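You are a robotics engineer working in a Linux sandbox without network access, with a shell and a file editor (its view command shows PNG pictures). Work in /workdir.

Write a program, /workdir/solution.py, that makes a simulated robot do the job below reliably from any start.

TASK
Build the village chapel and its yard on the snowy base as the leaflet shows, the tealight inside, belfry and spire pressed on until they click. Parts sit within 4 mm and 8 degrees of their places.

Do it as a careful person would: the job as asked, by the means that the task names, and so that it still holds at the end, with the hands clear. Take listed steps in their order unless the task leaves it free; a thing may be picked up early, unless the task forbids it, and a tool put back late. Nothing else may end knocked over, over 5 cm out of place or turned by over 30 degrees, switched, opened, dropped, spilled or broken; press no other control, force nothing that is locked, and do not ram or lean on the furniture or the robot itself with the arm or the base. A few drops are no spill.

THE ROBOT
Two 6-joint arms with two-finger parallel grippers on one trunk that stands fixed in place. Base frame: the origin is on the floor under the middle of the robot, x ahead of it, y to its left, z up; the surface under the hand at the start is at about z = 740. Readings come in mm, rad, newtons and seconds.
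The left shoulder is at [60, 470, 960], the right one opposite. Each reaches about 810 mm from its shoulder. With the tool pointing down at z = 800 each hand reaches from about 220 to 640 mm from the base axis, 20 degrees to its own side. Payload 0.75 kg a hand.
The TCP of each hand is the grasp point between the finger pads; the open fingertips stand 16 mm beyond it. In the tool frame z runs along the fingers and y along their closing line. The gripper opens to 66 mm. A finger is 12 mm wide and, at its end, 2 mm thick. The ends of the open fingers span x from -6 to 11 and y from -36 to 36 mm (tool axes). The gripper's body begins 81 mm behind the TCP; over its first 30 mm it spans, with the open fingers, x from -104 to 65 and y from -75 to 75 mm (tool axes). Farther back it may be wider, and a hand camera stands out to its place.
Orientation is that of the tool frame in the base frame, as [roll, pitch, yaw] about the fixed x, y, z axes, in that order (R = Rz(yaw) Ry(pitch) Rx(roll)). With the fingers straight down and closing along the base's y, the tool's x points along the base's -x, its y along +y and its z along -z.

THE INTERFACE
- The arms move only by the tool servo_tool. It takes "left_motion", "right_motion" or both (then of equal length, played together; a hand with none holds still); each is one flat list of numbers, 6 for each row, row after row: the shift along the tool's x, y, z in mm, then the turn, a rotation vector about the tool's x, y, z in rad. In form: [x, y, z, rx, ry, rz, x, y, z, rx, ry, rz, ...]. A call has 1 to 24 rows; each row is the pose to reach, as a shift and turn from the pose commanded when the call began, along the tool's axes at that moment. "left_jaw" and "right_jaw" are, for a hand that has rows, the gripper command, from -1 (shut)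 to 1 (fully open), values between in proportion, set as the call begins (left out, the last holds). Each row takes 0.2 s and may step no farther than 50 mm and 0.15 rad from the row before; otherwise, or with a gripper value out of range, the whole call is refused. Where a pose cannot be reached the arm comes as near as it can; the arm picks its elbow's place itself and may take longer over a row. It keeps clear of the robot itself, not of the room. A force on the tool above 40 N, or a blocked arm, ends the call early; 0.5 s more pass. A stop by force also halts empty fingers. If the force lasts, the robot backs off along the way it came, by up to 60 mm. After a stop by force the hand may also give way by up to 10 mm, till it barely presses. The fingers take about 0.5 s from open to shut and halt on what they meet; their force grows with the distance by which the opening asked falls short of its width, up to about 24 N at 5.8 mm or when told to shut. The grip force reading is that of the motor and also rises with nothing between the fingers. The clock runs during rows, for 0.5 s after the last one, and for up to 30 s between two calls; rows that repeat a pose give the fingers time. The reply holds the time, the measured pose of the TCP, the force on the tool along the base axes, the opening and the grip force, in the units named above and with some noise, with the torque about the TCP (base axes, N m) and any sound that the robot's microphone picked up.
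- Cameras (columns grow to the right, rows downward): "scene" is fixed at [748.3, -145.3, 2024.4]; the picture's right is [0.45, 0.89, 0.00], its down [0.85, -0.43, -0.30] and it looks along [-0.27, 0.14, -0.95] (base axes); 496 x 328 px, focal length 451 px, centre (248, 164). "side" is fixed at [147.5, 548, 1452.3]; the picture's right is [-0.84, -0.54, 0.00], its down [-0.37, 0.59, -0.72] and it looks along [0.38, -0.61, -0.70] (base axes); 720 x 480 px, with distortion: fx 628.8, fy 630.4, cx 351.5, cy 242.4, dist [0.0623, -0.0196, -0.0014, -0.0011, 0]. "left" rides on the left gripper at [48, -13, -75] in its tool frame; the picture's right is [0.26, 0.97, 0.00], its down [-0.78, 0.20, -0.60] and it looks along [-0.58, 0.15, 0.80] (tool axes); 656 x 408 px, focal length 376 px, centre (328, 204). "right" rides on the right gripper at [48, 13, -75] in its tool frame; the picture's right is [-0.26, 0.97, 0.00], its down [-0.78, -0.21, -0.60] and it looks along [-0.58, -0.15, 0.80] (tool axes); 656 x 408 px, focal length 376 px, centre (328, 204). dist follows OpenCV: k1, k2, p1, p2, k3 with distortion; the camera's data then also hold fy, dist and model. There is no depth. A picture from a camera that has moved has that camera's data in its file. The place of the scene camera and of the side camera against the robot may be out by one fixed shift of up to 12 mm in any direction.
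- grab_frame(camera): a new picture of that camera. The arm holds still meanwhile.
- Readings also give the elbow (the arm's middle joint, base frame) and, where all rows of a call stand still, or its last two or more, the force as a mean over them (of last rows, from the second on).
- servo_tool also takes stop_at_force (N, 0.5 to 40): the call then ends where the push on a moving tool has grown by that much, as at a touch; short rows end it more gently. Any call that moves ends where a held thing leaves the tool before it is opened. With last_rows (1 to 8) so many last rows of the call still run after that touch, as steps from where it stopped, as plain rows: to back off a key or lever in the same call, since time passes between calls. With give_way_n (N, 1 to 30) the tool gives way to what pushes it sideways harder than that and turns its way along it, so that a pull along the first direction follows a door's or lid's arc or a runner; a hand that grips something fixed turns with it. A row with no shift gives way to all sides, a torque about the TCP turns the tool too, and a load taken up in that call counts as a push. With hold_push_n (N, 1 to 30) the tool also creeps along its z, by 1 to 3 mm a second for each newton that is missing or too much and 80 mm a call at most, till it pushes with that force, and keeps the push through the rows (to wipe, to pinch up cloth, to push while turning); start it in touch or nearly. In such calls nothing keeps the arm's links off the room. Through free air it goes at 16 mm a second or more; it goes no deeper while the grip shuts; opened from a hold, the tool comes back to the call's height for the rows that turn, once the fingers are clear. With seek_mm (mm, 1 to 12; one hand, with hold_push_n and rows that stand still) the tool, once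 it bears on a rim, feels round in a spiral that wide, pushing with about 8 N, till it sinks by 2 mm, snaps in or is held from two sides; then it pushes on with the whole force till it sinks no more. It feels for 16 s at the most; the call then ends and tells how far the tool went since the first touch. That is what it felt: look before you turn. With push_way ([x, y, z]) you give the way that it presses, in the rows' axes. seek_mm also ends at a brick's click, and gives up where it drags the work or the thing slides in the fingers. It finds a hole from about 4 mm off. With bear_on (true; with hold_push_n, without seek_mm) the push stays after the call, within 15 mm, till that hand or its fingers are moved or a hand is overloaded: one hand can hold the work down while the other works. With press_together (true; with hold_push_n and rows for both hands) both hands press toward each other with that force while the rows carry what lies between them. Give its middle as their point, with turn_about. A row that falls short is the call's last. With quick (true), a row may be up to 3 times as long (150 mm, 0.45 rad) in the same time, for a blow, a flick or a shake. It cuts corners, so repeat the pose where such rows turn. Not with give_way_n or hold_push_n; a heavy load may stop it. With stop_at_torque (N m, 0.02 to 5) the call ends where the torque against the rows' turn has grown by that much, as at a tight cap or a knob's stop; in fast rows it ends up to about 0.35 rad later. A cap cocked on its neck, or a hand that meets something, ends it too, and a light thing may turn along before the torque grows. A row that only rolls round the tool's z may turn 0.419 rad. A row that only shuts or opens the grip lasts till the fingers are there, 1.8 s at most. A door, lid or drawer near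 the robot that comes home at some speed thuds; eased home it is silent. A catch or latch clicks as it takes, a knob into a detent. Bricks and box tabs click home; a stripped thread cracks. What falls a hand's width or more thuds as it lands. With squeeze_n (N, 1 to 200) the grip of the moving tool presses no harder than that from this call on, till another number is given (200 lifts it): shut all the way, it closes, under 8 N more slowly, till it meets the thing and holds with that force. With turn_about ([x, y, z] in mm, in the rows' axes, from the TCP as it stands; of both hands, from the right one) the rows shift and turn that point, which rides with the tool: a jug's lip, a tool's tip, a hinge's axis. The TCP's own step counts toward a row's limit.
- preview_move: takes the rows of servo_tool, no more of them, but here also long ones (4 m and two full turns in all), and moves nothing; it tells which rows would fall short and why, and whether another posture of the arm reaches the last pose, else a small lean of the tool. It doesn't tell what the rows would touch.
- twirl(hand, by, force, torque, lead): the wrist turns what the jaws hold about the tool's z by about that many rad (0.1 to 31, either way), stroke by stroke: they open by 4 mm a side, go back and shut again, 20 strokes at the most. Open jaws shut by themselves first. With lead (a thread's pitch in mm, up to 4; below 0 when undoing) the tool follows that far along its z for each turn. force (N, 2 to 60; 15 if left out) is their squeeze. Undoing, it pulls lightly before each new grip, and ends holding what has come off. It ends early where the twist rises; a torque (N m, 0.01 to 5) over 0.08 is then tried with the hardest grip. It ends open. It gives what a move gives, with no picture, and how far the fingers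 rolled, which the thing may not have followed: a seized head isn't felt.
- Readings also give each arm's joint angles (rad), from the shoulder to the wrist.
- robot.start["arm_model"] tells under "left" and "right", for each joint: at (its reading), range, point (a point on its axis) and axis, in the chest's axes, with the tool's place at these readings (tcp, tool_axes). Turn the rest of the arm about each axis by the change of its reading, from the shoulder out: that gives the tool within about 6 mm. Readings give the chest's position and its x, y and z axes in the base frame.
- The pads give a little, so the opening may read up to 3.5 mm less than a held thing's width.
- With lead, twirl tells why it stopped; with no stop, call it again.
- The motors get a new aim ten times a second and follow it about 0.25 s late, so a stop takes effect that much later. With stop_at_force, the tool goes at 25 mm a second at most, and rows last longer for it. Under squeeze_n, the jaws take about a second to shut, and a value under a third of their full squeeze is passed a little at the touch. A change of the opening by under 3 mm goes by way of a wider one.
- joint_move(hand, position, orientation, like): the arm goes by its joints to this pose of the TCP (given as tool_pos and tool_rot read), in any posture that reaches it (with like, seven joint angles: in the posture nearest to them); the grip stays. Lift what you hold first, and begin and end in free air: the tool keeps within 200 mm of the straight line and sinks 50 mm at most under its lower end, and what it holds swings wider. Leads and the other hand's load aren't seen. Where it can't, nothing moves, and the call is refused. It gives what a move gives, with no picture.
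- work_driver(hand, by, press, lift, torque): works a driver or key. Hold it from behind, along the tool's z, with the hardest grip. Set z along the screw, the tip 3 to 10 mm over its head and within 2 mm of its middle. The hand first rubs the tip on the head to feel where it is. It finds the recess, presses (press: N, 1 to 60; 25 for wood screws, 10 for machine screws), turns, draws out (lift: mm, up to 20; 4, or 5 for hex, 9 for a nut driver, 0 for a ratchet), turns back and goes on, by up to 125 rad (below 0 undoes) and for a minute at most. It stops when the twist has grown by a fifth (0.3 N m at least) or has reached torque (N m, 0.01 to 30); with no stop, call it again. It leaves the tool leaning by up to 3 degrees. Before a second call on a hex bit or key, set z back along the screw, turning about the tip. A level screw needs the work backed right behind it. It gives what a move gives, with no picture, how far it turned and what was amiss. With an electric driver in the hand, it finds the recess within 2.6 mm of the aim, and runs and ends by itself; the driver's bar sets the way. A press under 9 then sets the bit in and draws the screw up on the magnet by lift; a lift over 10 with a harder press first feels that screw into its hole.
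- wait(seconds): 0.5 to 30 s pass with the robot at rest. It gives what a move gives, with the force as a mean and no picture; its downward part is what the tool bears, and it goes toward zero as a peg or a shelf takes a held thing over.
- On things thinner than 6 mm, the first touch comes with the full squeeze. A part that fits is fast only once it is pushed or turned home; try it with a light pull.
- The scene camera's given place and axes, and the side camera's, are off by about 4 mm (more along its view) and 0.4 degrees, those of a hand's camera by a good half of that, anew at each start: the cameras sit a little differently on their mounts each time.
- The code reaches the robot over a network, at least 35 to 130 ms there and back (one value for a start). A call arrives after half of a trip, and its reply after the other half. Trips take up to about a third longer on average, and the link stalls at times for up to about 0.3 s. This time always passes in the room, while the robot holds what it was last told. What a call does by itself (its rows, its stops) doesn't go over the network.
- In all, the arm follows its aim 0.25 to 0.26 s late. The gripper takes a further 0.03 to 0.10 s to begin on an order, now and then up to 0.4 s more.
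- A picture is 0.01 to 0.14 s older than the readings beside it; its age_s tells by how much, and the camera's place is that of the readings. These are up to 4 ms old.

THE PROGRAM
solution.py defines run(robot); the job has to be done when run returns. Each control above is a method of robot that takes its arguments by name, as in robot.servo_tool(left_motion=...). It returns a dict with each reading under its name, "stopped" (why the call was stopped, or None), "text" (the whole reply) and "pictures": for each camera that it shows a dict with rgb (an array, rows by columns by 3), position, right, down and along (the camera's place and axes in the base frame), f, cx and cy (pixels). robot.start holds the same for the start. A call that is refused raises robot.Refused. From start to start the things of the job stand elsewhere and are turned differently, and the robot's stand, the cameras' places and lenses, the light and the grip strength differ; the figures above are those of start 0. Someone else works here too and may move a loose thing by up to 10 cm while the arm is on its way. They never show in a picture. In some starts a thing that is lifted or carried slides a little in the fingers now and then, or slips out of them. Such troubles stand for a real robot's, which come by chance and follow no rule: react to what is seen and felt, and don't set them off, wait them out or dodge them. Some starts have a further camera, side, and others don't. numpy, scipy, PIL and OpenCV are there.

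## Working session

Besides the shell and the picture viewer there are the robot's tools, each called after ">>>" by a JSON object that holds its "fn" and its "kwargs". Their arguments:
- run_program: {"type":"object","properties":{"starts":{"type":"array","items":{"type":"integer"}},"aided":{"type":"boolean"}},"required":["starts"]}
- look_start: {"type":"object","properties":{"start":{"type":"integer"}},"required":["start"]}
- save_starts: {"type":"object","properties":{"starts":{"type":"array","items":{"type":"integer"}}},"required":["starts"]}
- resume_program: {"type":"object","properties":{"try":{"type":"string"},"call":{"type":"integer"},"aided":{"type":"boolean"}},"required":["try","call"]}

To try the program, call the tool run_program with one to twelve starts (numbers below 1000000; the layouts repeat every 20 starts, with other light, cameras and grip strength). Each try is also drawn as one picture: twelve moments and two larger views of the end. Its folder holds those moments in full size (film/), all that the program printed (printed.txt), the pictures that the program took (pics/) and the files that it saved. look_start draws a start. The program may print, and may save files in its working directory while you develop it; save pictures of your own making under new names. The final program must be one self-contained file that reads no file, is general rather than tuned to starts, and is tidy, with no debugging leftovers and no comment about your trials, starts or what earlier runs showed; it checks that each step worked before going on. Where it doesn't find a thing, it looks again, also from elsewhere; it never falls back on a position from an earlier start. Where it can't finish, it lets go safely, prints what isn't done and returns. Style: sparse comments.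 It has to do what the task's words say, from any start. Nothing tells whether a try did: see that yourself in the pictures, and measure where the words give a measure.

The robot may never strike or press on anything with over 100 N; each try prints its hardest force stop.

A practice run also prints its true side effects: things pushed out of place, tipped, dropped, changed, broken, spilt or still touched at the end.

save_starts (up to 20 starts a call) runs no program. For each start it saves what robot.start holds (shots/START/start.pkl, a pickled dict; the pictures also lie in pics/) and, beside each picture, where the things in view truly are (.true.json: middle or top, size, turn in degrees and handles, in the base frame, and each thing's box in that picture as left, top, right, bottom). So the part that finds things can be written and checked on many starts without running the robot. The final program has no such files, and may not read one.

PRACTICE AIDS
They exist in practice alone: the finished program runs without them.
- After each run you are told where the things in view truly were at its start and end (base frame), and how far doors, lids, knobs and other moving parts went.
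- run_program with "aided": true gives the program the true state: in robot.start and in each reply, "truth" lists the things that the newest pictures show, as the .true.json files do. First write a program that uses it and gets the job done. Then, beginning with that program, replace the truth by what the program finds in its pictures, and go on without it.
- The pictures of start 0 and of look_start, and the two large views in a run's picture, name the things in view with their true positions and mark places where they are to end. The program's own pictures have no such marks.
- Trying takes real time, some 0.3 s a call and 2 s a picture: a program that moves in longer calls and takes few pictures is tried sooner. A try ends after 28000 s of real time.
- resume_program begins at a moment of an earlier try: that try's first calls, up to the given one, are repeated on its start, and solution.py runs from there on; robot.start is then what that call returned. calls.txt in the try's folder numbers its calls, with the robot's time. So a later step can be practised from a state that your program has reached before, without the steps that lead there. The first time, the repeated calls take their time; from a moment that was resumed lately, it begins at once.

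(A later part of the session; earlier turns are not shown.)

>>> {"fn": "run_program", "kwargs": {"starts": [69,71,72,73,74,75,76,77]}}

```text
start 69: the program ran to its end; ended at 1256 s after 819 calls; force stops 0; side effects: none; picture: runs/038_start69/film.png
truly, at the start (base frame, mm): snowy base middle [493.0, -25.0, 750.0], turned -81.0 degrees; battery tealight middle [330.0, -208.0, 761.0], turned -95.0 degrees; door gable middle [566.0, 219.0, 804.0], turned -89.0 degrees; window gable middle [605.0, 220.0, 804.0], turned -89.0 degrees; chapel wall middle [488.0, 218.0, 778.0], turned -89.0 degrees; chapel wall middle [527.0, 219.0, 778.0], turned -89.0 degrees; snowy roof middle [573.0, -248.0, 784.0], turned -90.0 degrees; picket fence middle [332.0, 214.0, 766.0], turned -89.0 degrees; picket fence middle [371.0, 215.0, 766.0], turned -89.0 degrees; picket fence middle [410.0, 216.0, 766.0], turned -89.0 degrees; picket fence middle [449.0, 217.0, 766.0], turned -89.0 degrees; snowman middle [287.0, 100.0, 776.0], turned -88.0 degrees; brush tree middle [290.0, 40.0, 781.0], turned -88.0 degrees; brush tree middle [292.0, -20.0, 781.0], turned -88.0 degrees; street lantern middle [294.0, -80.0, 790.0], turned -88.0 degrees; tall brush tree middle [296.0, -140.0, 796.0], turned -88.0 degrees
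truly, at the end (base frame, mm): snowy base middle [472.0, -9.0, 750.0], turned -80.0 degrees; battery tealight middle [493.0, 16.0, 770.0], turned -175.0 degrees; door gable middle [457.0, 9.0, 807.0], turned -79.0 degrees; window gable middle [530.0, 22.0, 807.0], turned -80.0 degrees; chapel wall middle [500.0, -21.0, 792.0], turned 10.0 degrees; chapel wall middle [487.0, 52.0, 792.0], turned 10.0 degrees; snowy roof middle [494.0, 15.0, 850.0], turned -80.0 degrees; picket fence middle [450.0, -127.0, 769.0], turned -170.0 degrees; picket fence middle [398.0, -62.0, 769.0], turned 100.0 degrees; picket fence middle [379.0, 48.0, 769.0], turned -80.0 degrees; picket fence middle [411.0, 96.0, 769.0], turned -170.0 degrees; snowman middle [441.0, -65.0, 779.0], turned -80.0 degrees; brush tree middle [518.0, 107.0, 784.0], turned -170.0 degrees; brush tree middle [504.0, -100.0, 784.0], turned 130.0 degrees; street lantern middle [414.0, 55.0, 793.0], turned -5.0 degrees; tall brush tree middle [552.0, -76.0, 799.0], turned -155.0 degrees
The chapel and its yard are built.

start 71: the program ran to its end; ended at 1012 s after 661 calls; force stops 0; side effects: none; picture: runs/038_start71/film.png
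truly, at the start (base frame, mm): snowy base middle [478.0, -6.0, 750.0], turned -91.0 degrees; battery tealight middle [348.0, -295.0, 761.0], turned -92.0 degrees; door gable middle [560.0, 202.0, 804.0], turned -94.0 degrees; window gable middle [599.0, 199.0, 804.0], turned -94.0 degrees; chapel wall middle [482.0, 207.0, 778.0], turned -94.0 degrees; chapel wall middle [521.0, 204.0, 778.0], turned -94.0 degrees; snowy roof middle [587.0, -238.0, 784.0], turned -95.0 degrees; picket fence middle [327.0, 218.0, 766.0], turned -94.0 degrees; picket fence middle [366.0, 216.0, 766.0], turned -94.0 degrees; picket fence middle [404.0, 213.0, 766.0], turned -94.0 degrees; picket fence middle [443.0, 210.0, 766.0], turned -94.0 degrees; snowman middle [295.0, 78.0, 776.0], turned -91.0 degrees; brush tree middle [294.0, 18.0, 781.0], turned -91.0 degrees; brush tree middle [293.0, -42.0, 781.0], turned -91.0 degrees; street lantern middle [292.0, -102.0, 790.0], turned -91.0 degrees; tall brush tree middle [291.0, -162.0, 796.0], turned -91.0 degrees
truly, at the end (base frame, mm): snowy base middle [480.0, -5.0, 750.0], turned -91.0 degrees; battery tealight middle [505.0, 14.0, 770.0], turned -168.0 degrees; door gable middle [468.0, 14.0, 807.0], turned -91.0 degrees; window gable middle [542.0, 14.0, 807.0], turned -91.0 degrees; chapel wall middle [505.0, -23.0, 792.0], turned -1.0 degrees; chapel wall middle [506.0, 51.0, 792.0], turned -1.0 degrees; snowy roof middle [506.0, 14.0, 849.0], turned -91.0 degrees; picket fence middle [435.0, -117.0, 769.0], turned 179.0 degrees; picket fence middle [397.0, -43.0, 769.0], turned -91.0 degrees; picket fence middle [399.0, 68.0, 769.0], turned -91.0 degrees; picket fence middle [440.0, 108.0, 769.0], turned -1.0 degrees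; snowman middle [439.0, -55.0, 779.0], turned -91.0 degrees; brush tree middle [547.0, 99.0, 784.0], turned 104.0 degrees; brush tree middle [494.0, -102.0, 784.0], turned 104.0 degrees; street lantern middle [435.0, 68.0, 793.0], turned -16.0 degrees; tall brush tree middle [546.0, -87.0, 799.0], turned -151.0 degrees
The chapel and its yard are built.

start 72: the program ran to its end; ended at 1061 s after 689 calls; force stops 0; side effects: none; picture: runs/038_start72/film.png
truly, at the start (base frame, mm): snowy base middle [484.0, -24.0, 750.0], turned -100.0 degrees; battery tealight middle [373.0, -230.0, 761.0], turned -82.0 degrees; door gable middle [546.0, 193.0, 804.0], turned -90.0 degrees; window gable middle [585.0, 192.0, 804.0], turned -90.0 degrees; chapel wall middle [468.0, 193.0, 778.0], turned -90.0 degrees; chapel wall middle [507.0, 193.0, 778.0], turned -90.0 degrees; snowy roof middle [573.0, -248.0, 784.0], turned -90.0 degrees; picket fence middle [312.0, 195.0, 766.0], turned -90.0 degrees; picket fence middle [351.0, 194.0, 766.0], turned -90.0 degrees; picket fence middle [390.0, 194.0, 766.0], turned -90.0 degrees; picket fence middle [429.0, 194.0, 766.0], turned -90.0 degrees; snowman middle [320.0, 90.0, 776.0], turned -89.0 degrees; brush tree middle [321.0, 30.0, 781.0], turned -89.0 degrees; brush tree middle [323.0, -30.0, 781.0], turned -89.0 degrees; street lantern middle [324.0, -90.0, 790.0], turned -89.0 degrees; tall brush tree middle [326.0, -150.0, 796.0], turned -89.0 degrees
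truly, at the end (base frame, mm): snowy base middle [469.0, -12.0, 750.0], turned -100.0 degrees; battery tealight middle [497.0, 4.0, 770.0], turned -121.0 degrees; door gable middle [461.0, 10.0, 807.0], turned -100.0 degrees; window gable middle [534.0, -3.0, 807.0], turned -100.0 degrees; chapel wall middle [491.0, -33.0, 792.0], turned 170.0 degrees; chapel wall middle [504.0, 40.0, 792.0], turned -10.0 degrees; snowy roof middle [499.0, 3.0, 850.0], turned -100.0 degrees; picket fence middle [407.0, -115.0, 769.0], turned 170.0 degrees; picket fence middle [380.0, -37.0, 769.0], turned 80.0 degrees; picket fence middle [400.0, 74.0, 769.0], turned 80.0 degrees; picket fence middle [447.0, 107.0, 769.0], turned -10.0 degrees; snowman middle [420.0, -54.0, 779.0], turned -100.0 degrees; brush tree middle [552.0, 81.0, 784.0], turned 110.0 degrees; brush tree middle [467.0, -109.0, 784.0], turned 95.0 degrees; street lantern middle [436.0, 67.0, 793.0], turned -25.0 degrees; tall brush tree middle [522.0, -102.0, 799.0], turned -40.0 degrees
The chapel and its yard are built.

start 73: the program ran to its end; ended at 1064 s after 713 calls; force stops 0; side effects: none; picture: runs/038_start73/film.png
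truly, at the start (base frame, mm): snowy base middle [500.0, -11.0, 750.0], turned -95.0 degrees; battery tealight middle [372.0, -286.0, 761.0], turned -88.0 degrees; door gable middle [596.0, 208.0, 804.0], turned -92.0 degrees; window gable middle [635.0, 206.0, 804.0], turned -92.0 degrees; chapel wall middle [518.0, 210.0, 778.0], turned -92.0 degrees; chapel wall middle [557.0, 209.0, 778.0], turned -92.0 degrees; snowy roof middle [547.0, -232.0, 784.0], turned -89.0 degrees; picket fence middle [362.0, 215.0, 766.0], turned -92.0 degrees; picket fence middle [401.0, 213.0, 766.0], turned -92.0 degrees; picket fence middle [440.0, 212.0, 766.0], turned -92.0 degrees; picket fence middle [479.0, 211.0, 766.0], turned -92.0 degrees; snowman middle [303.0, 54.0, 776.0], turned -94.0 degrees; brush tree middle [299.0, -6.0, 781.0], turned -94.0 degrees; brush tree middle [295.0, -66.0, 781.0], turned -94.0 degrees; street lantern middle [292.0, -126.0, 790.0], turned -94.0 degrees; tall brush tree middle [288.0, -185.0, 796.0], turned -94.0 degrees
truly, at the end (base frame, mm): snowy base middle [473.0, -4.0, 750.0], turned -94.0 degrees; battery tealight middle [500.0, 14.0, 770.0], turned -122.0 degrees; door gable middle [463.0, 16.0, 807.0], turned -94.0 degrees; window gable middle [537.0, 11.0, 807.0], turned -94.0 degrees; chapel wall middle [498.0, -24.0, 792.0], turned -4.0 degrees; chapel wall middle [503.0, 50.0, 792.0], turned -4.0 degrees; snowy roof middle [501.0, 14.0, 849.0], turned -94.0 degrees; picket fence middle [422.0, -114.0, 769.0], turned 176.0 degrees; picket fence middle [389.0, -38.0, 769.0], turned -95.0 degrees; picket fence middle [397.0, 73.0, 769.0], turned -94.0 degrees; picket fence middle [440.0, 112.0, 769.0], turned -5.0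 degrees; snowman middle [430.0, -51.0, 779.0], turned -94.0 degrees; brush tree middle [546.0, 96.0, 784.0], turned -19.0 degrees; brush tree middle [482.0, -101.0, 784.0], turned 146.0 degrees; street lantern middle [433.0, 71.0, 793.0], turned -22.0 degrees; tall brush tree middle [535.0, -90.0, 799.0], turned 85.0 degrees
The chapel and its yard are built.

start 74: the program ran to its end; ended at 1079 s after 700 calls; force stops 0; side effects: none; picture: runs/038_start74/film.png
truly, at the start (base frame, mm): snowy base middle [545.0, -8.0, 750.0], turned -94.0 degrees; battery tealight middle [351.0, -257.0, 761.0], turned -89.0 degrees; door gable middle [592.0, 216.0, 804.0], turned -91.0 degrees; window gable middle [631.0, 215.0, 804.0], turned -91.0 degrees; chapel wall middle [514.0, 218.0, 778.0], turned -91.0 degrees; chapel wall middle [553.0, 217.0, 778.0], turned -91.0 degrees; snowy roof middle [567.0, -235.0, 784.0], turned -84.0 degrees; picket fence middle [358.0, 221.0, 766.0], turned -91.0 degrees; picket fence middle [397.0, 220.0, 766.0], turned -91.0 degrees; picket fence middle [436.0, 219.0, 766.0], turned -91.0 degrees; picket fence middle [475.0, 219.0, 766.0], turned -91.0 degrees; snowman middle [351.0, 50.0, 776.0], turned -91.0 degrees; brush tree middle [350.0, -10.0, 781.0], turned -91.0 degrees; brush tree middle [350.0, -70.0, 781.0], turned -91.0 degrees; street lantern middle [349.0, -130.0, 790.0], turned -91.0 degrees; tall brush tree middle [349.0, -190.0, 796.0], turned -91.0 degrees
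truly, at the end (base frame, mm): snowy base middle [505.0, 1.0, 750.0], turned -94.0 degrees; battery tealight middle [531.0, 19.0, 770.0], turned -124.0 degrees; door gable middle [494.0, 22.0, 807.0], turned -94.0 degrees; window gable middle [568.0, 16.0, 807.0], turned -94.0 degrees; chapel wall middle [529.0, -18.0, 792.0], turned -4.0 degrees; chapel wall middle [534.0, 56.0, 792.0], turned -4.0 degrees; snowy roof middle [532.0, 19.0, 849.0], turned -94.0 degrees; picket fence middle [454.0, -108.0, 769.0], turned 175.0 degrees; picket fence middle [420.0, -33.0, 769.0], turned -94.0 degrees; picket fence middle [429.0, 80.0, 769.0], turned -95.0 degrees; picket fence middle [472.0, 117.0, 769.0], turned -4.0 degrees; snowman middle [461.0, -46.0, 779.0], turned -95.0 degrees; brush tree middle [578.0, 101.0, 784.0], turned -81.0 degrees; brush tree middle [513.0, -96.0, 784.0], turned 130.0 degrees; street lantern middle [464.0, 76.0, 793.0], turned -35.0 degrees; tall brush tree middle [566.0, -84.0, 799.0], turned 41.0 degrees
The chapel and its yard are built.

start 75: the program ran to its end; ended at 1142 s after 710 calls; force stops 0; side effects: none; picture: runs/038_start75/film.png
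truly, at the start (base frame, mm): snowy base middle [479.0, -35.0, 750.0], turned -91.0 degrees; battery tealight middle [370.0, -277.0, 761.0], turned -95.0 degrees; door gable middle [520.0, 214.0, 804.0], turned -89.0 degrees; window gable middle [559.0, 214.0, 804.0], turned -89.0 degrees; chapel wall middle [442.0, 213.0, 778.0], turned -89.0 degrees; chapel wall middle [481.0, 213.0, 778.0], turned -89.0 degrees; snowy roof middle [573.0, -248.0, 784.0], turned -90.0 degrees; picket fence middle [286.0, 211.0, 766.0], turned -89.0 degrees; picket fence middle [325.0, 212.0, 766.0], turned -89.0 degrees; picket fence middle [364.0, 212.0, 766.0], turned -89.0 degrees; picket fence middle [403.0, 213.0, 766.0], turned -89.0 degrees; snowman middle [313.0, 114.0, 776.0], turned -86.0 degrees; brush tree middle [317.0, 54.0, 781.0], turned -86.0 degrees; brush tree middle [321.0, -6.0, 781.0], turned -86.0 degrees; street lantern middle [326.0, -66.0, 790.0], turned -86.0 degrees; tall brush tree middle [330.0, -125.0, 796.0], turned -86.0 degrees
truly, at the end (base frame, mm): snowy base middle [481.0, -37.0, 750.0], turned -91.0 degrees; battery tealight middle [507.0, -17.0, 770.0], turned 54.0 degrees; door gable middle [470.0, -17.0, 807.0], turned -90.0 degrees; window gable middle [544.0, -17.0, 807.0], turned -90.0 degrees; chapel wall middle [507.0, -54.0, 792.0], turned -1.0 degrees; chapel wall middle [507.0, 20.0, 792.0], turned -1.0 degrees; snowy roof middle [507.0, -17.0, 849.0], turned -91.0 degrees; picket fence middle [438.0, -150.0, 769.0], turned 179.0 degrees; picket fence middle [399.0, -76.0, 769.0], turned 89.0 degrees; picket fence middle [400.0, 36.0, 769.0], turned 89.0 degrees; picket fence middle [441.0, 76.0, 769.0], turned 179.0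 degrees; snowman middle [441.0, -86.0, 779.0], turned -91.0 degrees; brush tree middle [547.0, 68.0, 784.0], turned 14.0 degrees; brush tree middle [496.0, -133.0, 784.0], turned -91.0 degrees; street lantern middle [437.0, 35.0, 793.0], turned -15.0 degrees; tall brush tree middle [548.0, -118.0, 799.0], turned 74.0 degrees
The chapel and its yard are built.

start 76: the program ran to its end; ended at 1038 s after 649 calls; force stops 0; side effects: none; picture: runs/038_start76/film.png
truly, at the start (base frame, mm): snowy base middle [474.0, -24.0, 750.0], turned -94.0 degrees; battery tealight middle [308.0, -284.0, 761.0], turned -86.0 degrees; door gable middle [581.0, 200.0, 804.0], turned -86.0 degrees; window gable middle [620.0, 202.0, 804.0], turned -86.0 degrees; chapel wall middle [503.0, 195.0, 778.0], turned -86.0 degrees; chapel wall middle [542.0, 197.0, 778.0], turned -86.0 degrees; snowy roof middle [594.0, -242.0, 784.0], turned -85.0 degrees; picket fence middle [347.0, 184.0, 766.0], turned -86.0 degrees; picket fence middle [386.0, 187.0, 766.0], turned -86.0 degrees; picket fence middle [425.0, 189.0, 766.0], turned -86.0 degrees; picket fence middle [464.0, 192.0, 766.0], turned -86.0 degrees; snowman middle [310.0, 84.0, 776.0], turned -87.0 degrees; brush tree middle [314.0, 24.0, 781.0], turned -87.0 degrees; brush tree middle [317.0, -36.0, 781.0], turned -87.0 degrees; street lantern middle [321.0, -96.0, 790.0], turned -87.0 degrees; tall brush tree middle [324.0, -156.0, 796.0], turned -87.0 degrees
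truly, at the end (base frame, mm): snowy base middle [474.0, -24.0, 750.0], turned -94.0 degrees; battery tealight middle [501.0, -5.0, 770.0], turned 60.0 degrees; door gable middle [464.0, -3.0, 807.0], turned -94.0 degrees; window gable middle [538.0, -8.0, 807.0], turned -94.0 degrees; chapel wall middle [499.0, -43.0, 792.0], turned -4.0 degrees; chapel wall middle [503.0, 31.0, 792.0], turned -4.0 degrees; snowy roof middle [501.0, -6.0, 849.0], turned -94.0 degrees; picket fence middle [425.0, -134.0, 769.0], turned 176.0 degrees; picket fence middle [390.0, -59.0, 769.0], turned 86.0 degrees; picket fence middle [397.0, 53.0, 769.0], turned -94.0 degrees; picket fence middle [440.0, 91.0, 769.0], turned -3.0 degrees; snowman middle [431.0, -72.0, 779.0], turned -94.0 degrees; brush tree middle [546.0, 78.0, 784.0], turned 101.0 degrees; brush tree middle [484.0, -121.0, 784.0], turned 117.0 degrees; street lantern middle [433.0, 51.0, 793.0], turned -19.0 degrees; tall brush tree middle [536.0, -109.0, 799.0], turned 131.0 degrees
The chapel and its yard are built.

start 77: the program ran to its end; ended at 1125 s after 732 calls; force stops 0; side effects: none; picture: runs/038_start77/film.png
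truly, at the start (base frame, mm): snowy base middle [520.0, -24.0, 750.0], turned -85.0 degrees; battery tealight middle [358.0, -238.0, 761.0], turned -110.0 degrees; door gable middle [539.0, 202.0, 804.0], turned -90.0 degrees; window gable middle [578.0, 202.0, 804.0], turned -90.0 degrees; chapel wall middle [461.0, 203.0, 778.0], turned -90.0 degrees; chapel wall middle [500.0, 203.0, 778.0], turned -90.0 degrees; snowy roof middle [570.0, -245.0, 784.0], turned -94.0 degrees; picket fence middle [305.0, 204.0, 766.0], turned -90.0 degrees; picket fence middle [344.0, 204.0, 766.0], turned -90.0 degrees; picket fence middle [383.0, 204.0, 766.0], turned -90.0 degrees; picket fence middle [422.0, 203.0, 766.0], turned -90.0 degrees; snowman middle [300.0, 90.0, 776.0], turned -80.0 degrees; brush tree middle [311.0, 31.0, 781.0], turned -80.0 degrees; brush tree middle [321.0, -28.0, 781.0], turned -80.0 degrees; street lantern middle [332.0, -87.0, 790.0], turned -80.0 degrees; tall brush tree middle [343.0, -146.0, 796.0], turned -80.0 degrees
truly, at the end (base frame, mm): snowy base middle [509.0, -5.0, 750.0], turned -85.0 degrees; battery tealight middle [533.0, 16.0, 770.0], turned 121.0 degrees; door gable middle [496.0, 13.0, 807.0], turned -85.0 degrees; window gable middle [570.0, 21.0, 807.0], turned -85.0 degrees; chapel wall middle [537.0, -19.0, 792.0], turned 5.0 degrees; chapel wall middle [530.0, 54.0, 792.0], turned 5.0 degrees; snowy roof middle [533.0, 17.0, 849.0], turned -84.0 degrees; picket fence middle [478.0, -121.0, 769.0], turned -175.0 degrees; picket fence middle [432.0, -52.0, 769.0], turned -85.0 degrees; picket fence middle [422.0, 60.0, 769.0], turned -85.0 degrees; picket fence middle [458.0, 103.0, 769.0], turned 5.0 degrees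; snowman middle [474.0, -58.0, 779.0], turned -85.0 degrees; brush tree middle [565.0, 106.0, 784.0], turned 95.0 degrees; brush tree middle [533.0, -99.0, 784.0], turned 20.0 degrees; street lantern middle [458.0, 62.0, 793.0], turned -12.0 degrees; tall brush tree middle [584.0, -79.0, 799.0], turned 35.0 degrees
The chapel and its yard are built.
```

```bash
cd /workdir; python dev/sum.py 038 | sed -E 's/<[0-9]+ pivot [^>]*> //g'; for d in runs/038_*; do echo -n "$d: "; grep -h ROOF $d/log.txt | awk '{printf "%s ", $4}'; grep -h "confirm roof" $d/log.txt | cut -c1-120; done
```

```text
038_start69 1242s teal:1 door:1 wind:6 wall1:5+. wall2:8 roof:0 <ROOF 3.23> belf:1 <ROOF 2.55> spir:1+. tree1:2 tree2:1 tall:1 lant:1 snow:1 fenc1:1 fenc1:1 fenc2:3 fenc3:1 fenc4:1 <757 NOTE confirm roof True [ 0.46  3.09 -0.19 -0.27  0.01 -0.45]> <760 NOTE confirm roof True [ 0.17  3.74 -0.28  0.17  0.22  0.02]> <763 NOTE confirm roof True [ 0.38  3.68  0.03  0.11 -0.05  0.08]> roof:0
038_start71 971s teal:1 door:3 wind:2 wall1:3+- wall2:3+. roof:0 <ROOF 2.51> belf:1 <ROOF 1.7> spir:1+. tree1:1 tree2:1 tall:1 lant:2 snow:2 fenc1:1 fenc2:4 fenc3:1 fenc4:1
038_start72 1060s teal:2 door:1 wind:4 wall1:3+- wall2:3 roof:0 belf:1 <ROOF 3.63> <ROOF 3.93> <ROOF 1.57> spir:1+. tree1:1 tree2:1 tall:2 lant:2 snow:1 fenc1:1 fenc2:5 fenc3:1 fenc4:1
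038_start73 1077s <33 spot base 0.4970689 [4> teal:1 door:1 wind:1 wall1:5+. wall2:3+. roof:0 belf:2 <ROOF 2.44> spir:1+. tree1:1 tree2:1 tall:1 lant:1 snow:1 fenc1:1 fenc1:1+- fenc2:1 fenc3:1 fenc4:1
038_start74 1083s teal:2 door:1 wind:1 wall1:4+- wall2:3 roof:0 belf:1 spir:1+. tree1:4 tree2:1 tall:1 lant:1 snow:2 fenc1:1 fenc1:1+- fenc2:1 fenc3:1 fenc4:1
038_start75 1130s teal:1 door:1 wind:1 wall1:3+- wall2:4+. <232 spot roof 0.5812632 [ > roof:0 belf:1 <ROOF 3.06> spir:1+. tree1:1 tree2:1 tall:1 lant:1 snow:1 fenc1:1 fenc2:1 fenc3:1 fenc4:1 <634 NOTE confirm roof True [ 0.13  3.32 -0.18  0.02 -0.11 -0.31]> <637 NOTE confirm roof True [-0.12  3.13 -0.12 -0.27 -0.24 -0.29]> <640 NOTE confirm roof True [-0.43  3.38  0.04 -0.05  0.01 -0.36]> roof:0
038_start76 994s teal:1 door:1 wind:1 wall1:3+- wall2:3+. roof:0 <ROOF 3.53> belf:1 <ROOF 2.69> spir:1+. tree1:1 tree2:1 tall:1+- lant:1 snow:1 fenc1:2 fenc2:1 fenc3:2 fenc4:1
038_start77 1087s teal:1 door:1+- wind:1 wall1:2 wall2:2 <229 spot roof 0.43512923 [> roof:0 <ROOF 3.42> belf:2 spir:3+. tree1:4 tree2:2 tall:1 lant:1 snow:1 fenc1:1 fenc2:1 fenc2:2 fenc3:3 fenc4:2
runs/038_start69: 3.23 0.27 2.55 -0.11 [757 1121s] NOTE confirm roof True [ 0.46  3.09 -0.19 -0.27  0.01 -0.45]
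[760 1129s] NOTE confirm roof True [ 0.17  3.74 -0.28  0.17  0.22  0.02]
[763 1138s] NOTE confirm roof True [ 0.38  3.68  0.03  0.11 -0.05  0.08]
runs/038_start71: 2.51 0.47 1.7 1.05 [636 912s] confirm roof True [ 1.76 -0.06  0.75  0.1  -0.03  0.95]
runs/038_start72: 0.3 3.63 3.93 1.57 0.45 [665 1007s] confirm roof True [ 0.58  2.57 -0.07 -0.44  0.06  0.  ]
runs/038_start73: 1.08 2.44 -0.5 [690 1029s] confirm roof True [-1.36 -0.09  0.45 -0.16 -0.07 -0.3 ]
runs/038_start74: -1.39 -1.12 [677 1032s] confirm roof True [-1.97 -0.32  0.64 -0.56 -0.87 -1.28]
runs/038_start75: 1.4 3.06 0.27 [634 987s] NOTE confirm roof True [ 0.13  3.32 -0.18  0.02 -0.11 -0.31]
[637 995s] NOTE confirm roof True [-0.12  3.13 -0.12 -0.27 -0.24 -0.29]
[640 1005s] NOTE confirm roof True [-0.43  3.38  0.04 -0.05  0.01 -0.36]
runs/038_start76: 3.53 1.01 2.69 1.11 [626 943s] confirm roof True [ 0.08  1.25 -0.47 -0.54  0.13 -0.43]
runs/038_start77: 3.42 1.28 0.02 [707 1037s] confirm roof True [-0.22  0.91  0.23  0.13  0.15  0.48]
```

View /workdir/runs/038_start69/film.png

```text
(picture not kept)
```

```bash
cd /workdir; for s in 69 75 72; do echo == $s; n=$(grep -n "PLACED spire" runs/038_start$s/log.txt | cut -d: -f1); sed -n "$((n-24)),$((n+1))p" runs/038_start$s/log.txt | cut -c1-200; done; cat dev/t21.py
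```

```text
== 69
[386 548s] peck 0 [-0.39 -1.2  15.3  -0.22  0.35  0.16] [0. 0.]
[387 549s]   move right True at [492.    2.9 938.9] miss [ 1.43  0.41 -0.82] dq [  0.   7. -12.  -5.   3.   6.] F [1.2 1.1 1.1] gap 30.9
[388 549s]   view 388_0 left spire:56/59 belfry:57/58 base:184/185 |u| 1.4 moved [ 0.08  0.03  0.18 -0.28  0.18 -0.02]
[388 550s]   view 388_1 left spire:8/27 belfry:59/59 base:184/193 |u| 1.4 moved [-0.33 -0.24  0.07 -0.29  0.19 -0.02]
[388 550s]   view 388_2 left spire:35/37 belfry:57/58 base:184/185 |u| 2.1 moved [-0.16 -0.35  0.01 -2.65  1.61 -0.07]
[388 550s]   view 388_3 left spire:50/61 belfry:56/57 base:184/185 |u| 1.5 moved [ 0.21  0.36  0.16  1.4  -0.86  0.02]
[388 550s]   view 388_4 left spire:32/68 belfry:54/55 base:182/183 |u| 1.4 moved [-0.08  0.29  0.09  0.49 -0.33  0.01]
[388 550s] merits [0.94 0.25 0.83 0.76 0.44] 
[388 550s]   view 388_5 left spire:55/59 belfry:57/58 base:184/185 |u| 1.4 moved [ 0.07  0.02  0.19 -0.34  0.22 -0.03]
[389 552s]   move right True at [491.2   3.4 933.4] miss [0.48 0.77 3.37] dq [  1.   0. -10.  -2.   5.   3.] F [4.9 3.6 2.1] gap 30.9
[389 552s] seat [-0.85 -0.49  0.89 -0.01  0.29  0.02] [4.9 3.6 2.1] 
[390 553s]   move right True at [492.    2.8 933.8] miss [0.74 0.42 6.23] dq [ -2.  -1. -16.   3.  11.  -3.] F [-0.2 -0.3 -0.4] gap 30.9
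[390 553s] seat [-1.28  0.32  1.28 -0.27  0.37  0.27] [-0.2 -0.3 -0.4] 
[391 554s]   text ['heard: snap'] {'heard': 'snap'}
[391 554s]   move right True at [492.3   3.1 932.1] miss [1.   0.7  7.03] dq [-2. -8. -4.  7. -1. -1.] F [-2.9 -4.3  6.7] gap 30.9
[391 554s] seat [-1.77  0.03 -0.37 -0.57  0.58 -0.09] [-2.9 -4.3  6.7] snap
[393 556s]   view 393_0 left roof:58/79 spire:54/60 base:193/203 |u| 2.4 moved [ 0.54 -0.13  0.27 -0.01  0.17 -0.01]
[393 556s] ROOF 2.55
[394 557s]   move right True at [490.1   4.3 935.6] miss [-0.14  1.24 -0.46] dq [  2.   8. -14.  -1.   8.   3.] F [ 7.7  5.9 -1.4] gap 30.9
[395 558s]   view 395_0 left roof:70/80 spire:46/55 base:192/201 |u| 2.7 moved [-0.51 -0.17 -0.08  0.02 -0.12  0.06]
[395 558s] ROOF -0.11
[397 560s]   move right True at [492.6   5.1 969.2] miss [2.14 0.61 1.47] dq [  0.   7. -17.  -7.   3.   9.] F [-7.6 -7.7 -2.2] gap 47.5
[398 561s]   view 398_0 left spire:57/61 belfry:45/47 base:211/211 |u| 1.0 moved [-0.56  0.56 -0.05 -0.02 -0.07  0.02]
[399 562s]   view 399_0 right spire:0/0 belfry:0/0 base:220/220 |u| 0.8 moved [ 0.26  0.01 -0.22  0.01 -0.03 -0.01]
[399 562s] PLACED spire [True, None] [-0.04  0.08 -0.02 -0.01 -0.05 -0.  ]
[400 564s]   move left True at [ 386.3  428.3 1151.7] miss [ 0.52 -0.95 -0.92] dq [ 1.  2.  2.  3. -3.  5.] F [ 3.8 -0.7  2.6] gap 65.9
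== 75
[314 486s]   view 313_0 left spire:50/62 belfry:150/155 base:44/45 |u| 1.0 moved [ 0.09 -0.1   0.28 -0.05  0.1   0.03]
[314 486s]   view 314_0 right spire:0/0 belfry:0/0 base:174/174 |u| 1.2 moved [-0.06  0.15  0.23  0.01  0.03  0.  ]
[315 487s]   move right True at [501.1 -23.4 947. ] miss [-0.06 -0.7   1.43] dq [-1. -6.  7.  3. -3. -0.] F [-3.1 -4.1  0. ] gap 30.0
[315 487s] peck 0 [ 0.63  0.09 13.95 -0.08  0.17 -0.02] [0. 0.]
[316 488s]   move right True at [500.9 -21.5 940.6] miss [-0.23  1.26  0.57] dq [  3.   5. -11.  -3.   6.   1.] F [-0.9 -2.6  0.1] gap 30.0
[317 489s]   view 317_0 left spire:57/60 belfry:108/117 base:43/44 |u| 1.0 moved [ 0.13 -0.31 -0.12 -0.36 -0.54 -0.07]
[317 489s]   view 317_1 left spire:33/61 belfry:109/118 base:43/44 |u| 0.9 moved [-0.07  0.12  0.18  0.7   0.33 -0.01]
[317 489s]   view 317_2 left spire:41/61 belfry:109/118 base:43/44 |u| 1.1 moved [-0.09  0.17 -0.13  1.14  0.46 -0.03]
[317 489s]   view 317_3 left spire:27/51 belfry:108/118 base:43/44 |u| 1.1 moved [ 0.19 -0.44  0.   -1.07 -0.69 -0.02]
[317 489s]   view 317_4 left spire:14/45 belfry:109/120 base:43/44 |u| 0.8 moved [ 0.08 -0.11  0.1  -0.31 -0.22 -0.01]
[317 489s] merits [0.94 0.5  0.62 0.48 0.28] 
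[317 489s]   view 317_5 left spire:57/60 belfry:108/117 base:43/44 |u| 1.0 moved [ 0.14 -0.31 -0.14 -0.35 -0.61 -0.09]
[318 492s]   text ['heard: snap'] {'heard': 'snap'}
[318 492s]   move right True at [502.7 -23.  934. ] miss [ 1.48 -0.27  3.29] dq [-2. -1. -9.  1.  4. -5.] F [3.9 4.5 0.2] gap 30.0
[318 492s] seat [-0.21  1.55  0.89  0.13  0.19  0.05] [3.9 4.5 0.2] snap
[320 494s]   view 320_0 left roof:47/106 spire:58/61 base:49/49 |u| 1.7 moved [-0.64 -0.1   0.13  0.05 -0.02 -0.16]
[320 494s]   view 320_1 left spire:57/60 base:49/49 |u| 0.7 moved [ 0.   -0.09 -0.11  0.1  -0.39 -0.09]
[320 494s] ROOF 3.06
[321 495s]   move right True at [500.  -22.8 934.1] miss [ 0.26  0.21 -2.39] dq [-0.  6. -5.  1.  2.  0.] F [ 7.5  8.4 -0.5] gap 30.0
[322 496s]   view 322_0 left roof:98/99 spire:56/62 base:37/38 |u| 1.2 moved [ 0.23 -0.09  0.2   0.06  0.04 -0.08]
[322 496s] ROOF 0.27
[324 498s]   move right True at [501.1 -21.2 965.9] miss [1.07 1.34 0.76] dq [ -0.   7. -15.   1.   3.  -5.] F [-6.9 -7.9 -3.3] gap 48.2
[325 499s]   view 325_0 left spire:57/59 belfry:81/85 base:37/38 |u| 0.7 moved [-0.03 -0.06  0.27 -0.03  0.   -0.05]
[326 500s]   view 326_0 right spire:0/0 belfry:0/0 base:216/216 |u| 0.4 moved [ 0.14 -0.04  0.01 -0.01 -0.03 -0.  ]
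[326 500s] PLACED spire [True, None] [ 0.06  0.02  0.21 -0.02  0.    0.  ]
[327 501s]   move left True at [ 392.   431.8 1156.2] miss [ 1.08 -1.31  2.32] dq [  3.   5. -13.   1.   7.   6.] F [ 3.9 -1.   3.3] gap 65.9
== 72
[330 494s] seat [ 1.39  0.29  0.81  0.15 -0.05  0.11] [2.7 3.1 1.1] 
[331 496s]   move right True at [491.1  -5.7 933.4] miss [ 2.32 -0.6   5.37] dq [-3. -4. -9.  0.  4. -1.] F [8.2 7.1 2.4] gap 30.1
[331 496s] seat [ 1.61  0.02  0.43  0.42 -0.31 -0.1 ] [8.2 7.1 2.4] 
[332 498s]   text ['heard: snap'] {'heard': 'snap'}
[332 498s]   move right True at [491.1  -4.8 932.9] miss [ 3.26 -0.09  7.43] dq [ -3.  -5. -12.  -1.   2.   1.] F [3.4 2.6 6. ] gap 30.1
[332 498s] seat [ 1.48  1.01  0.02  0.67 -0.54 -0.2 ] [3.4 2.6 6. ] snap
[334 500s]   view 334_0 left roof:10/76 spire:63/65 base:141/141 |u| 0.7 moved [ 0.1   0.17  0.06 -0.01 -0.01  0.02]
[334 500s]   view 334_1 left spire:63/65 base:141/141 |u| 0.7 moved [ 0.06 -0.16 -0.1  -0.05  0.03  0.02]
[334 500s] ROOF 3.63
[335 501s]   move right True at [493.3  -6.2 937.4] miss [ 3.72 -0.96  0.35] dq [ -5.  13. -25.  -1.  14.  -0.] F [ 2.9  3.4 -2.8] gap 30.1
[336 502s]   view 336_0 left roof:10/74 spire:66/69 base:143/143 |u| 1.0 moved [ 0.13 -0.17  0.05 -0.01 -0.01 -0.01]
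[336 502s]   view 336_1 left spire:66/69 base:143/143 |u| 0.9 moved [-0.18 -0.07  0.    0.01 -0.03 -0.01]
[336 502s] ROOF 3.93
[337 503s]   move right True at [490.9  -6.1 936.2] miss [ 1.45 -0.64 -1.21] dq [ -3.  10. -15.   1.  11.  -2.] F [ 9.2  7.8 -0.3] gap 30.1
[338 504s]   view 338_0 left roof:10/76 spire:57/62 base:137/139 |u| 0.7 moved [ 0.03  0.12 -0.02  0.   -0.01 -0.07]
[338 504s]   view 338_1 left spire:57/62 base:135/137 |u| 0.6 moved [-0.08 -0.   -0.04 -0.19  0.03  0.  ]
[338 504s] ROOF 1.57
[339 505s]   move right True at [489.7  -6.8 934.8] miss [ 0.34 -1.04 -1.39] dq [-1. -2.  8. -0. -6. -1.] F [9.4 8.  0.4] gap 30.1
[340 506s]   view 340_0 left roof:7/76 spire:63/66 base:132/134 |u| 1.2 moved [ 0.02  0.33 -0.07 -0.    0.02 -0.08]
[340 506s]   view 340_1 left spire:61/64 base:130/132 |u| 0.9 moved [-0.15  0.   -0.03 -0.11  0.02  0.  ]
[340 506s] ROOF 0.45
[342 508s]   move right True at [490.5  -8.1 960.9] miss [ 0.24 -1.3  -4.55] dq [ -0.  -4.  20.  -5. -14.   1.] F [-1.2 -1.8 -0.7] gap 48.2
[343 509s]   view 343_0 left spire:69/76 belfry:68/69 base:131/131 |u| 2.1 moved [ 0.81  0.88 -0.14 -0.01 -0.02  0.01]
[344 509s]   view 344_0 right spire:0/0 belfry:0/0 base:220/220 |u| 0.7 moved [-0.01 -0.18  0.18 -0.04  0.   -0.01]
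[344 509s] PLACED spire [True, None] [ 0.07  0.03 -0.04 -0.01 -0.02  0.  ]
[346 513s]   move left True at [ 379.   432.7 1157.2] miss [-3.46 -1.95  3.31] dq [ 5. -5. -7.  3. 16.  3.] F [ 4.5 -0.8  2.7] gap 66.3
exec(open('dev/env.py').read())
run,lo,hi=sys.argv[1],int(sys.argv[2]),int(sys.argv[3])
for r in pickle.load(open(f'runs/{run}/sent.pkl','rb')):
    if lo<=r['n']<=hi:
        ch=Chain(r['side']); k=[0,1,2,4]
        print(r['n'],r['side'][0],len(r['cs']),'dc',((r['cs'][-1]-r['c0'])[k]*1000).round(0),'dq',((r['q']-r['q0'])[k]*1000).round(0),'c-q',((r['cs'][-1]-r['q'])[k]*1000).round(0),'p',ch.tool(r['q'])[:3,3].round(1),'F',r['F'][:3].round(0))
```

```bash
cd /workdir; python dev/t21.py 038_start69 384 398; python dev/t21.py 038_start75 314 325;  python dev/t21.py 038_start72 328 343
```

```text
386 r 2 dc [ -1.   2.  14. -11.] dq [-1.  4.  5. -6.] c-q [ -3.  -1. -10.   1.] p [492.4   6.7 949.6] F [0. 1. 2.]
387 r 3 dc [ -0.  -0.  19. -17.] dq [ -1.   9.  10. -14.] c-q [ -3. -10.  -1.  -2.] p [494.1   6.  940.5] F [1. 1. 1.]
389 r 3 dc [  8. -17.  16. -18.] dq [  2.  -0.  18. -16.] c-q [  4. -27.  -3.  -4.] p [493.4   6.5 935. ] F [5. 4. 2.]
390 r 3 dc [-8.  1.  6. -6.] dq [-3.  0.  0.  0.] c-q [ -1. -26.   3. -11.] p [494.2   5.9 935.4] F [-0. -0. -0.]
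391 r 3 dc [ 7. 25.  7. -7.] dq [ -0.  -6.  19. -19.] c-q [ 6.  5. -9.  1.] p [494.5   6.2 933.7] F [-3. -4.  7.]
392 r 2 dc [ -5. -32. -10.   3.] dq [  0.  -0. -12.   8.] c-q [  1. -27.  -7.  -4.] p [494.9   6.6 937.7] F [4. 5. 1.]
394 r 2 dc [  6. -39.  21.  -8.] dq [ 4. -6. 13. -5.] c-q [  3. -60.   1.  -8.] p [492.3   7.5 937.3] F [ 8.  6. -1.]
396 r 4 dc [ -2.  30. -17.  10.] dq [ 0. -4.  2. -3.] c-q [  0. -25. -18.   5.] p [492.6   7.7 939.4] F [-4. -2. -1.]
397 r 5 dc [   0.   31. -125.  102.] dq [   0.   18. -138.  104.] c-q [  0. -12.  -5.   3.] p [494.5   8.3 970.8] F [-8. -8. -2.]
315 r 2 dc [ 6.  3.  7. -7.] dq [ 1.  5.  3. -2.] c-q [  4.   2. -25.   4.] p [499.4 -18.2 948.8] F [-3. -4.  0.]
316 r 3 dc [  1.   0.  31. -21.] dq [ 4. 10.  2. -9.] c-q [-0. -8.  3. -8.] p [499.2 -16.2 942.5] F [-1. -3.  0.]
318 r 3 dc [ -5. -58.  58. -55.] dq [ -5. -19.  61. -57.] c-q [  0. -46.   1.  -6.] p [501.  -17.7 935.8] F [4. 4. 0.]
319 r 2 dc [  0.  22. -15.   8.] dq [ 0.  0. -9.  9.] c-q [  0. -25.  -5.  -7.] p [501.1 -17.9 938.4] F [-3. -5. -2.]
321 r 2 dc [  7. -33.  18.  -3.] dq [ 4. -5. 17. -6.] c-q [  3. -53.  -4.  -4.] p [498.3 -17.6 936. ] F [ 8.  8. -0.]
323 r 4 dc [ -3.  26. -11.   5.] dq [ 0. -2.  1. -2.] c-q [  0. -25. -16.   4.] p [498.3 -17.3 936.9] F [ 0. -0. -0.]
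324 r 5 dc [   0.   26. -116.  102.] dq [  -0.   13. -126.  105.] c-q [  1. -12.  -5.   1.] p [499.3 -16.1 967.6] F [-7. -8. -3.]
328 r 3 dc [ -2.  -1.  20. -19.] dq [ -0.  -7.  34. -34.] c-q [ -2. -47.  -9.   4.] p [493.8  -3.5 941.3] F [8. 8. 1.]
330 r 3 dc [  0.  -9.  50. -48.] dq [ -2.  -1.  24. -26.] c-q [ -0. -55.  16. -18.] p [495.   -3.9 935.2] F [3. 3. 1.]
331 r 3 dc [  4.  -2.  13. -11.] dq [  0. -10.  21. -18.] c-q [  3. -48.   8. -10.] p [495.   -4.3 934.7] F [8. 7. 2.]
332 r 3 dc [  2.  22.  12. -10.] dq [  2.  -3.   9. -12.] c-q [  3. -23.  12.  -8.] p [495.   -3.3 934.3] F [3. 3. 6.]
333 r 2 dc [ -6.  -5. -20.   5.] dq [ -5.  -0. -12.   9.] c-q [  2. -28.   4. -12.] p [497.1  -4.4 938.4] F [-6. -6. -3.]
335 r 2 dc [  3. -36.  19.  -6.] dq [ 0. -0. -1.  2.] c-q [  5. -64.  25. -20.] p [497.3  -4.7 938.8] F [ 3.  3. -3.]
337 r 2 dc [ 3. -5.  8. -2.] dq [ 3. -4. 11. -2.] c-q [  5. -64.  22. -21.] p [494.8  -4.6 937.6] F [ 9.  8. -0.]
339 r 2 dc [ 0.  2. -2.  4.] dq [  1.  -8.  19. -11.] c-q [  4. -55.   2.  -6.] p [493.6  -5.4 936.2] F [9. 8. 0.]
341 r 4 dc [-3. 22.  0. -2.] dq [ 0. -2.  3. -5.] c-q [  1. -31.  -1.  -3.] p [494.2  -5.4 936.8] F [-1.  0. -2.]
342 r 5 dc [   0.   24. -109.   97.] dq [ -0.  -1. -85.  85.] c-q [  1.  -6. -26.   8.] p [494.4  -6.7 962.2] F [-1. -2. -1.]
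```

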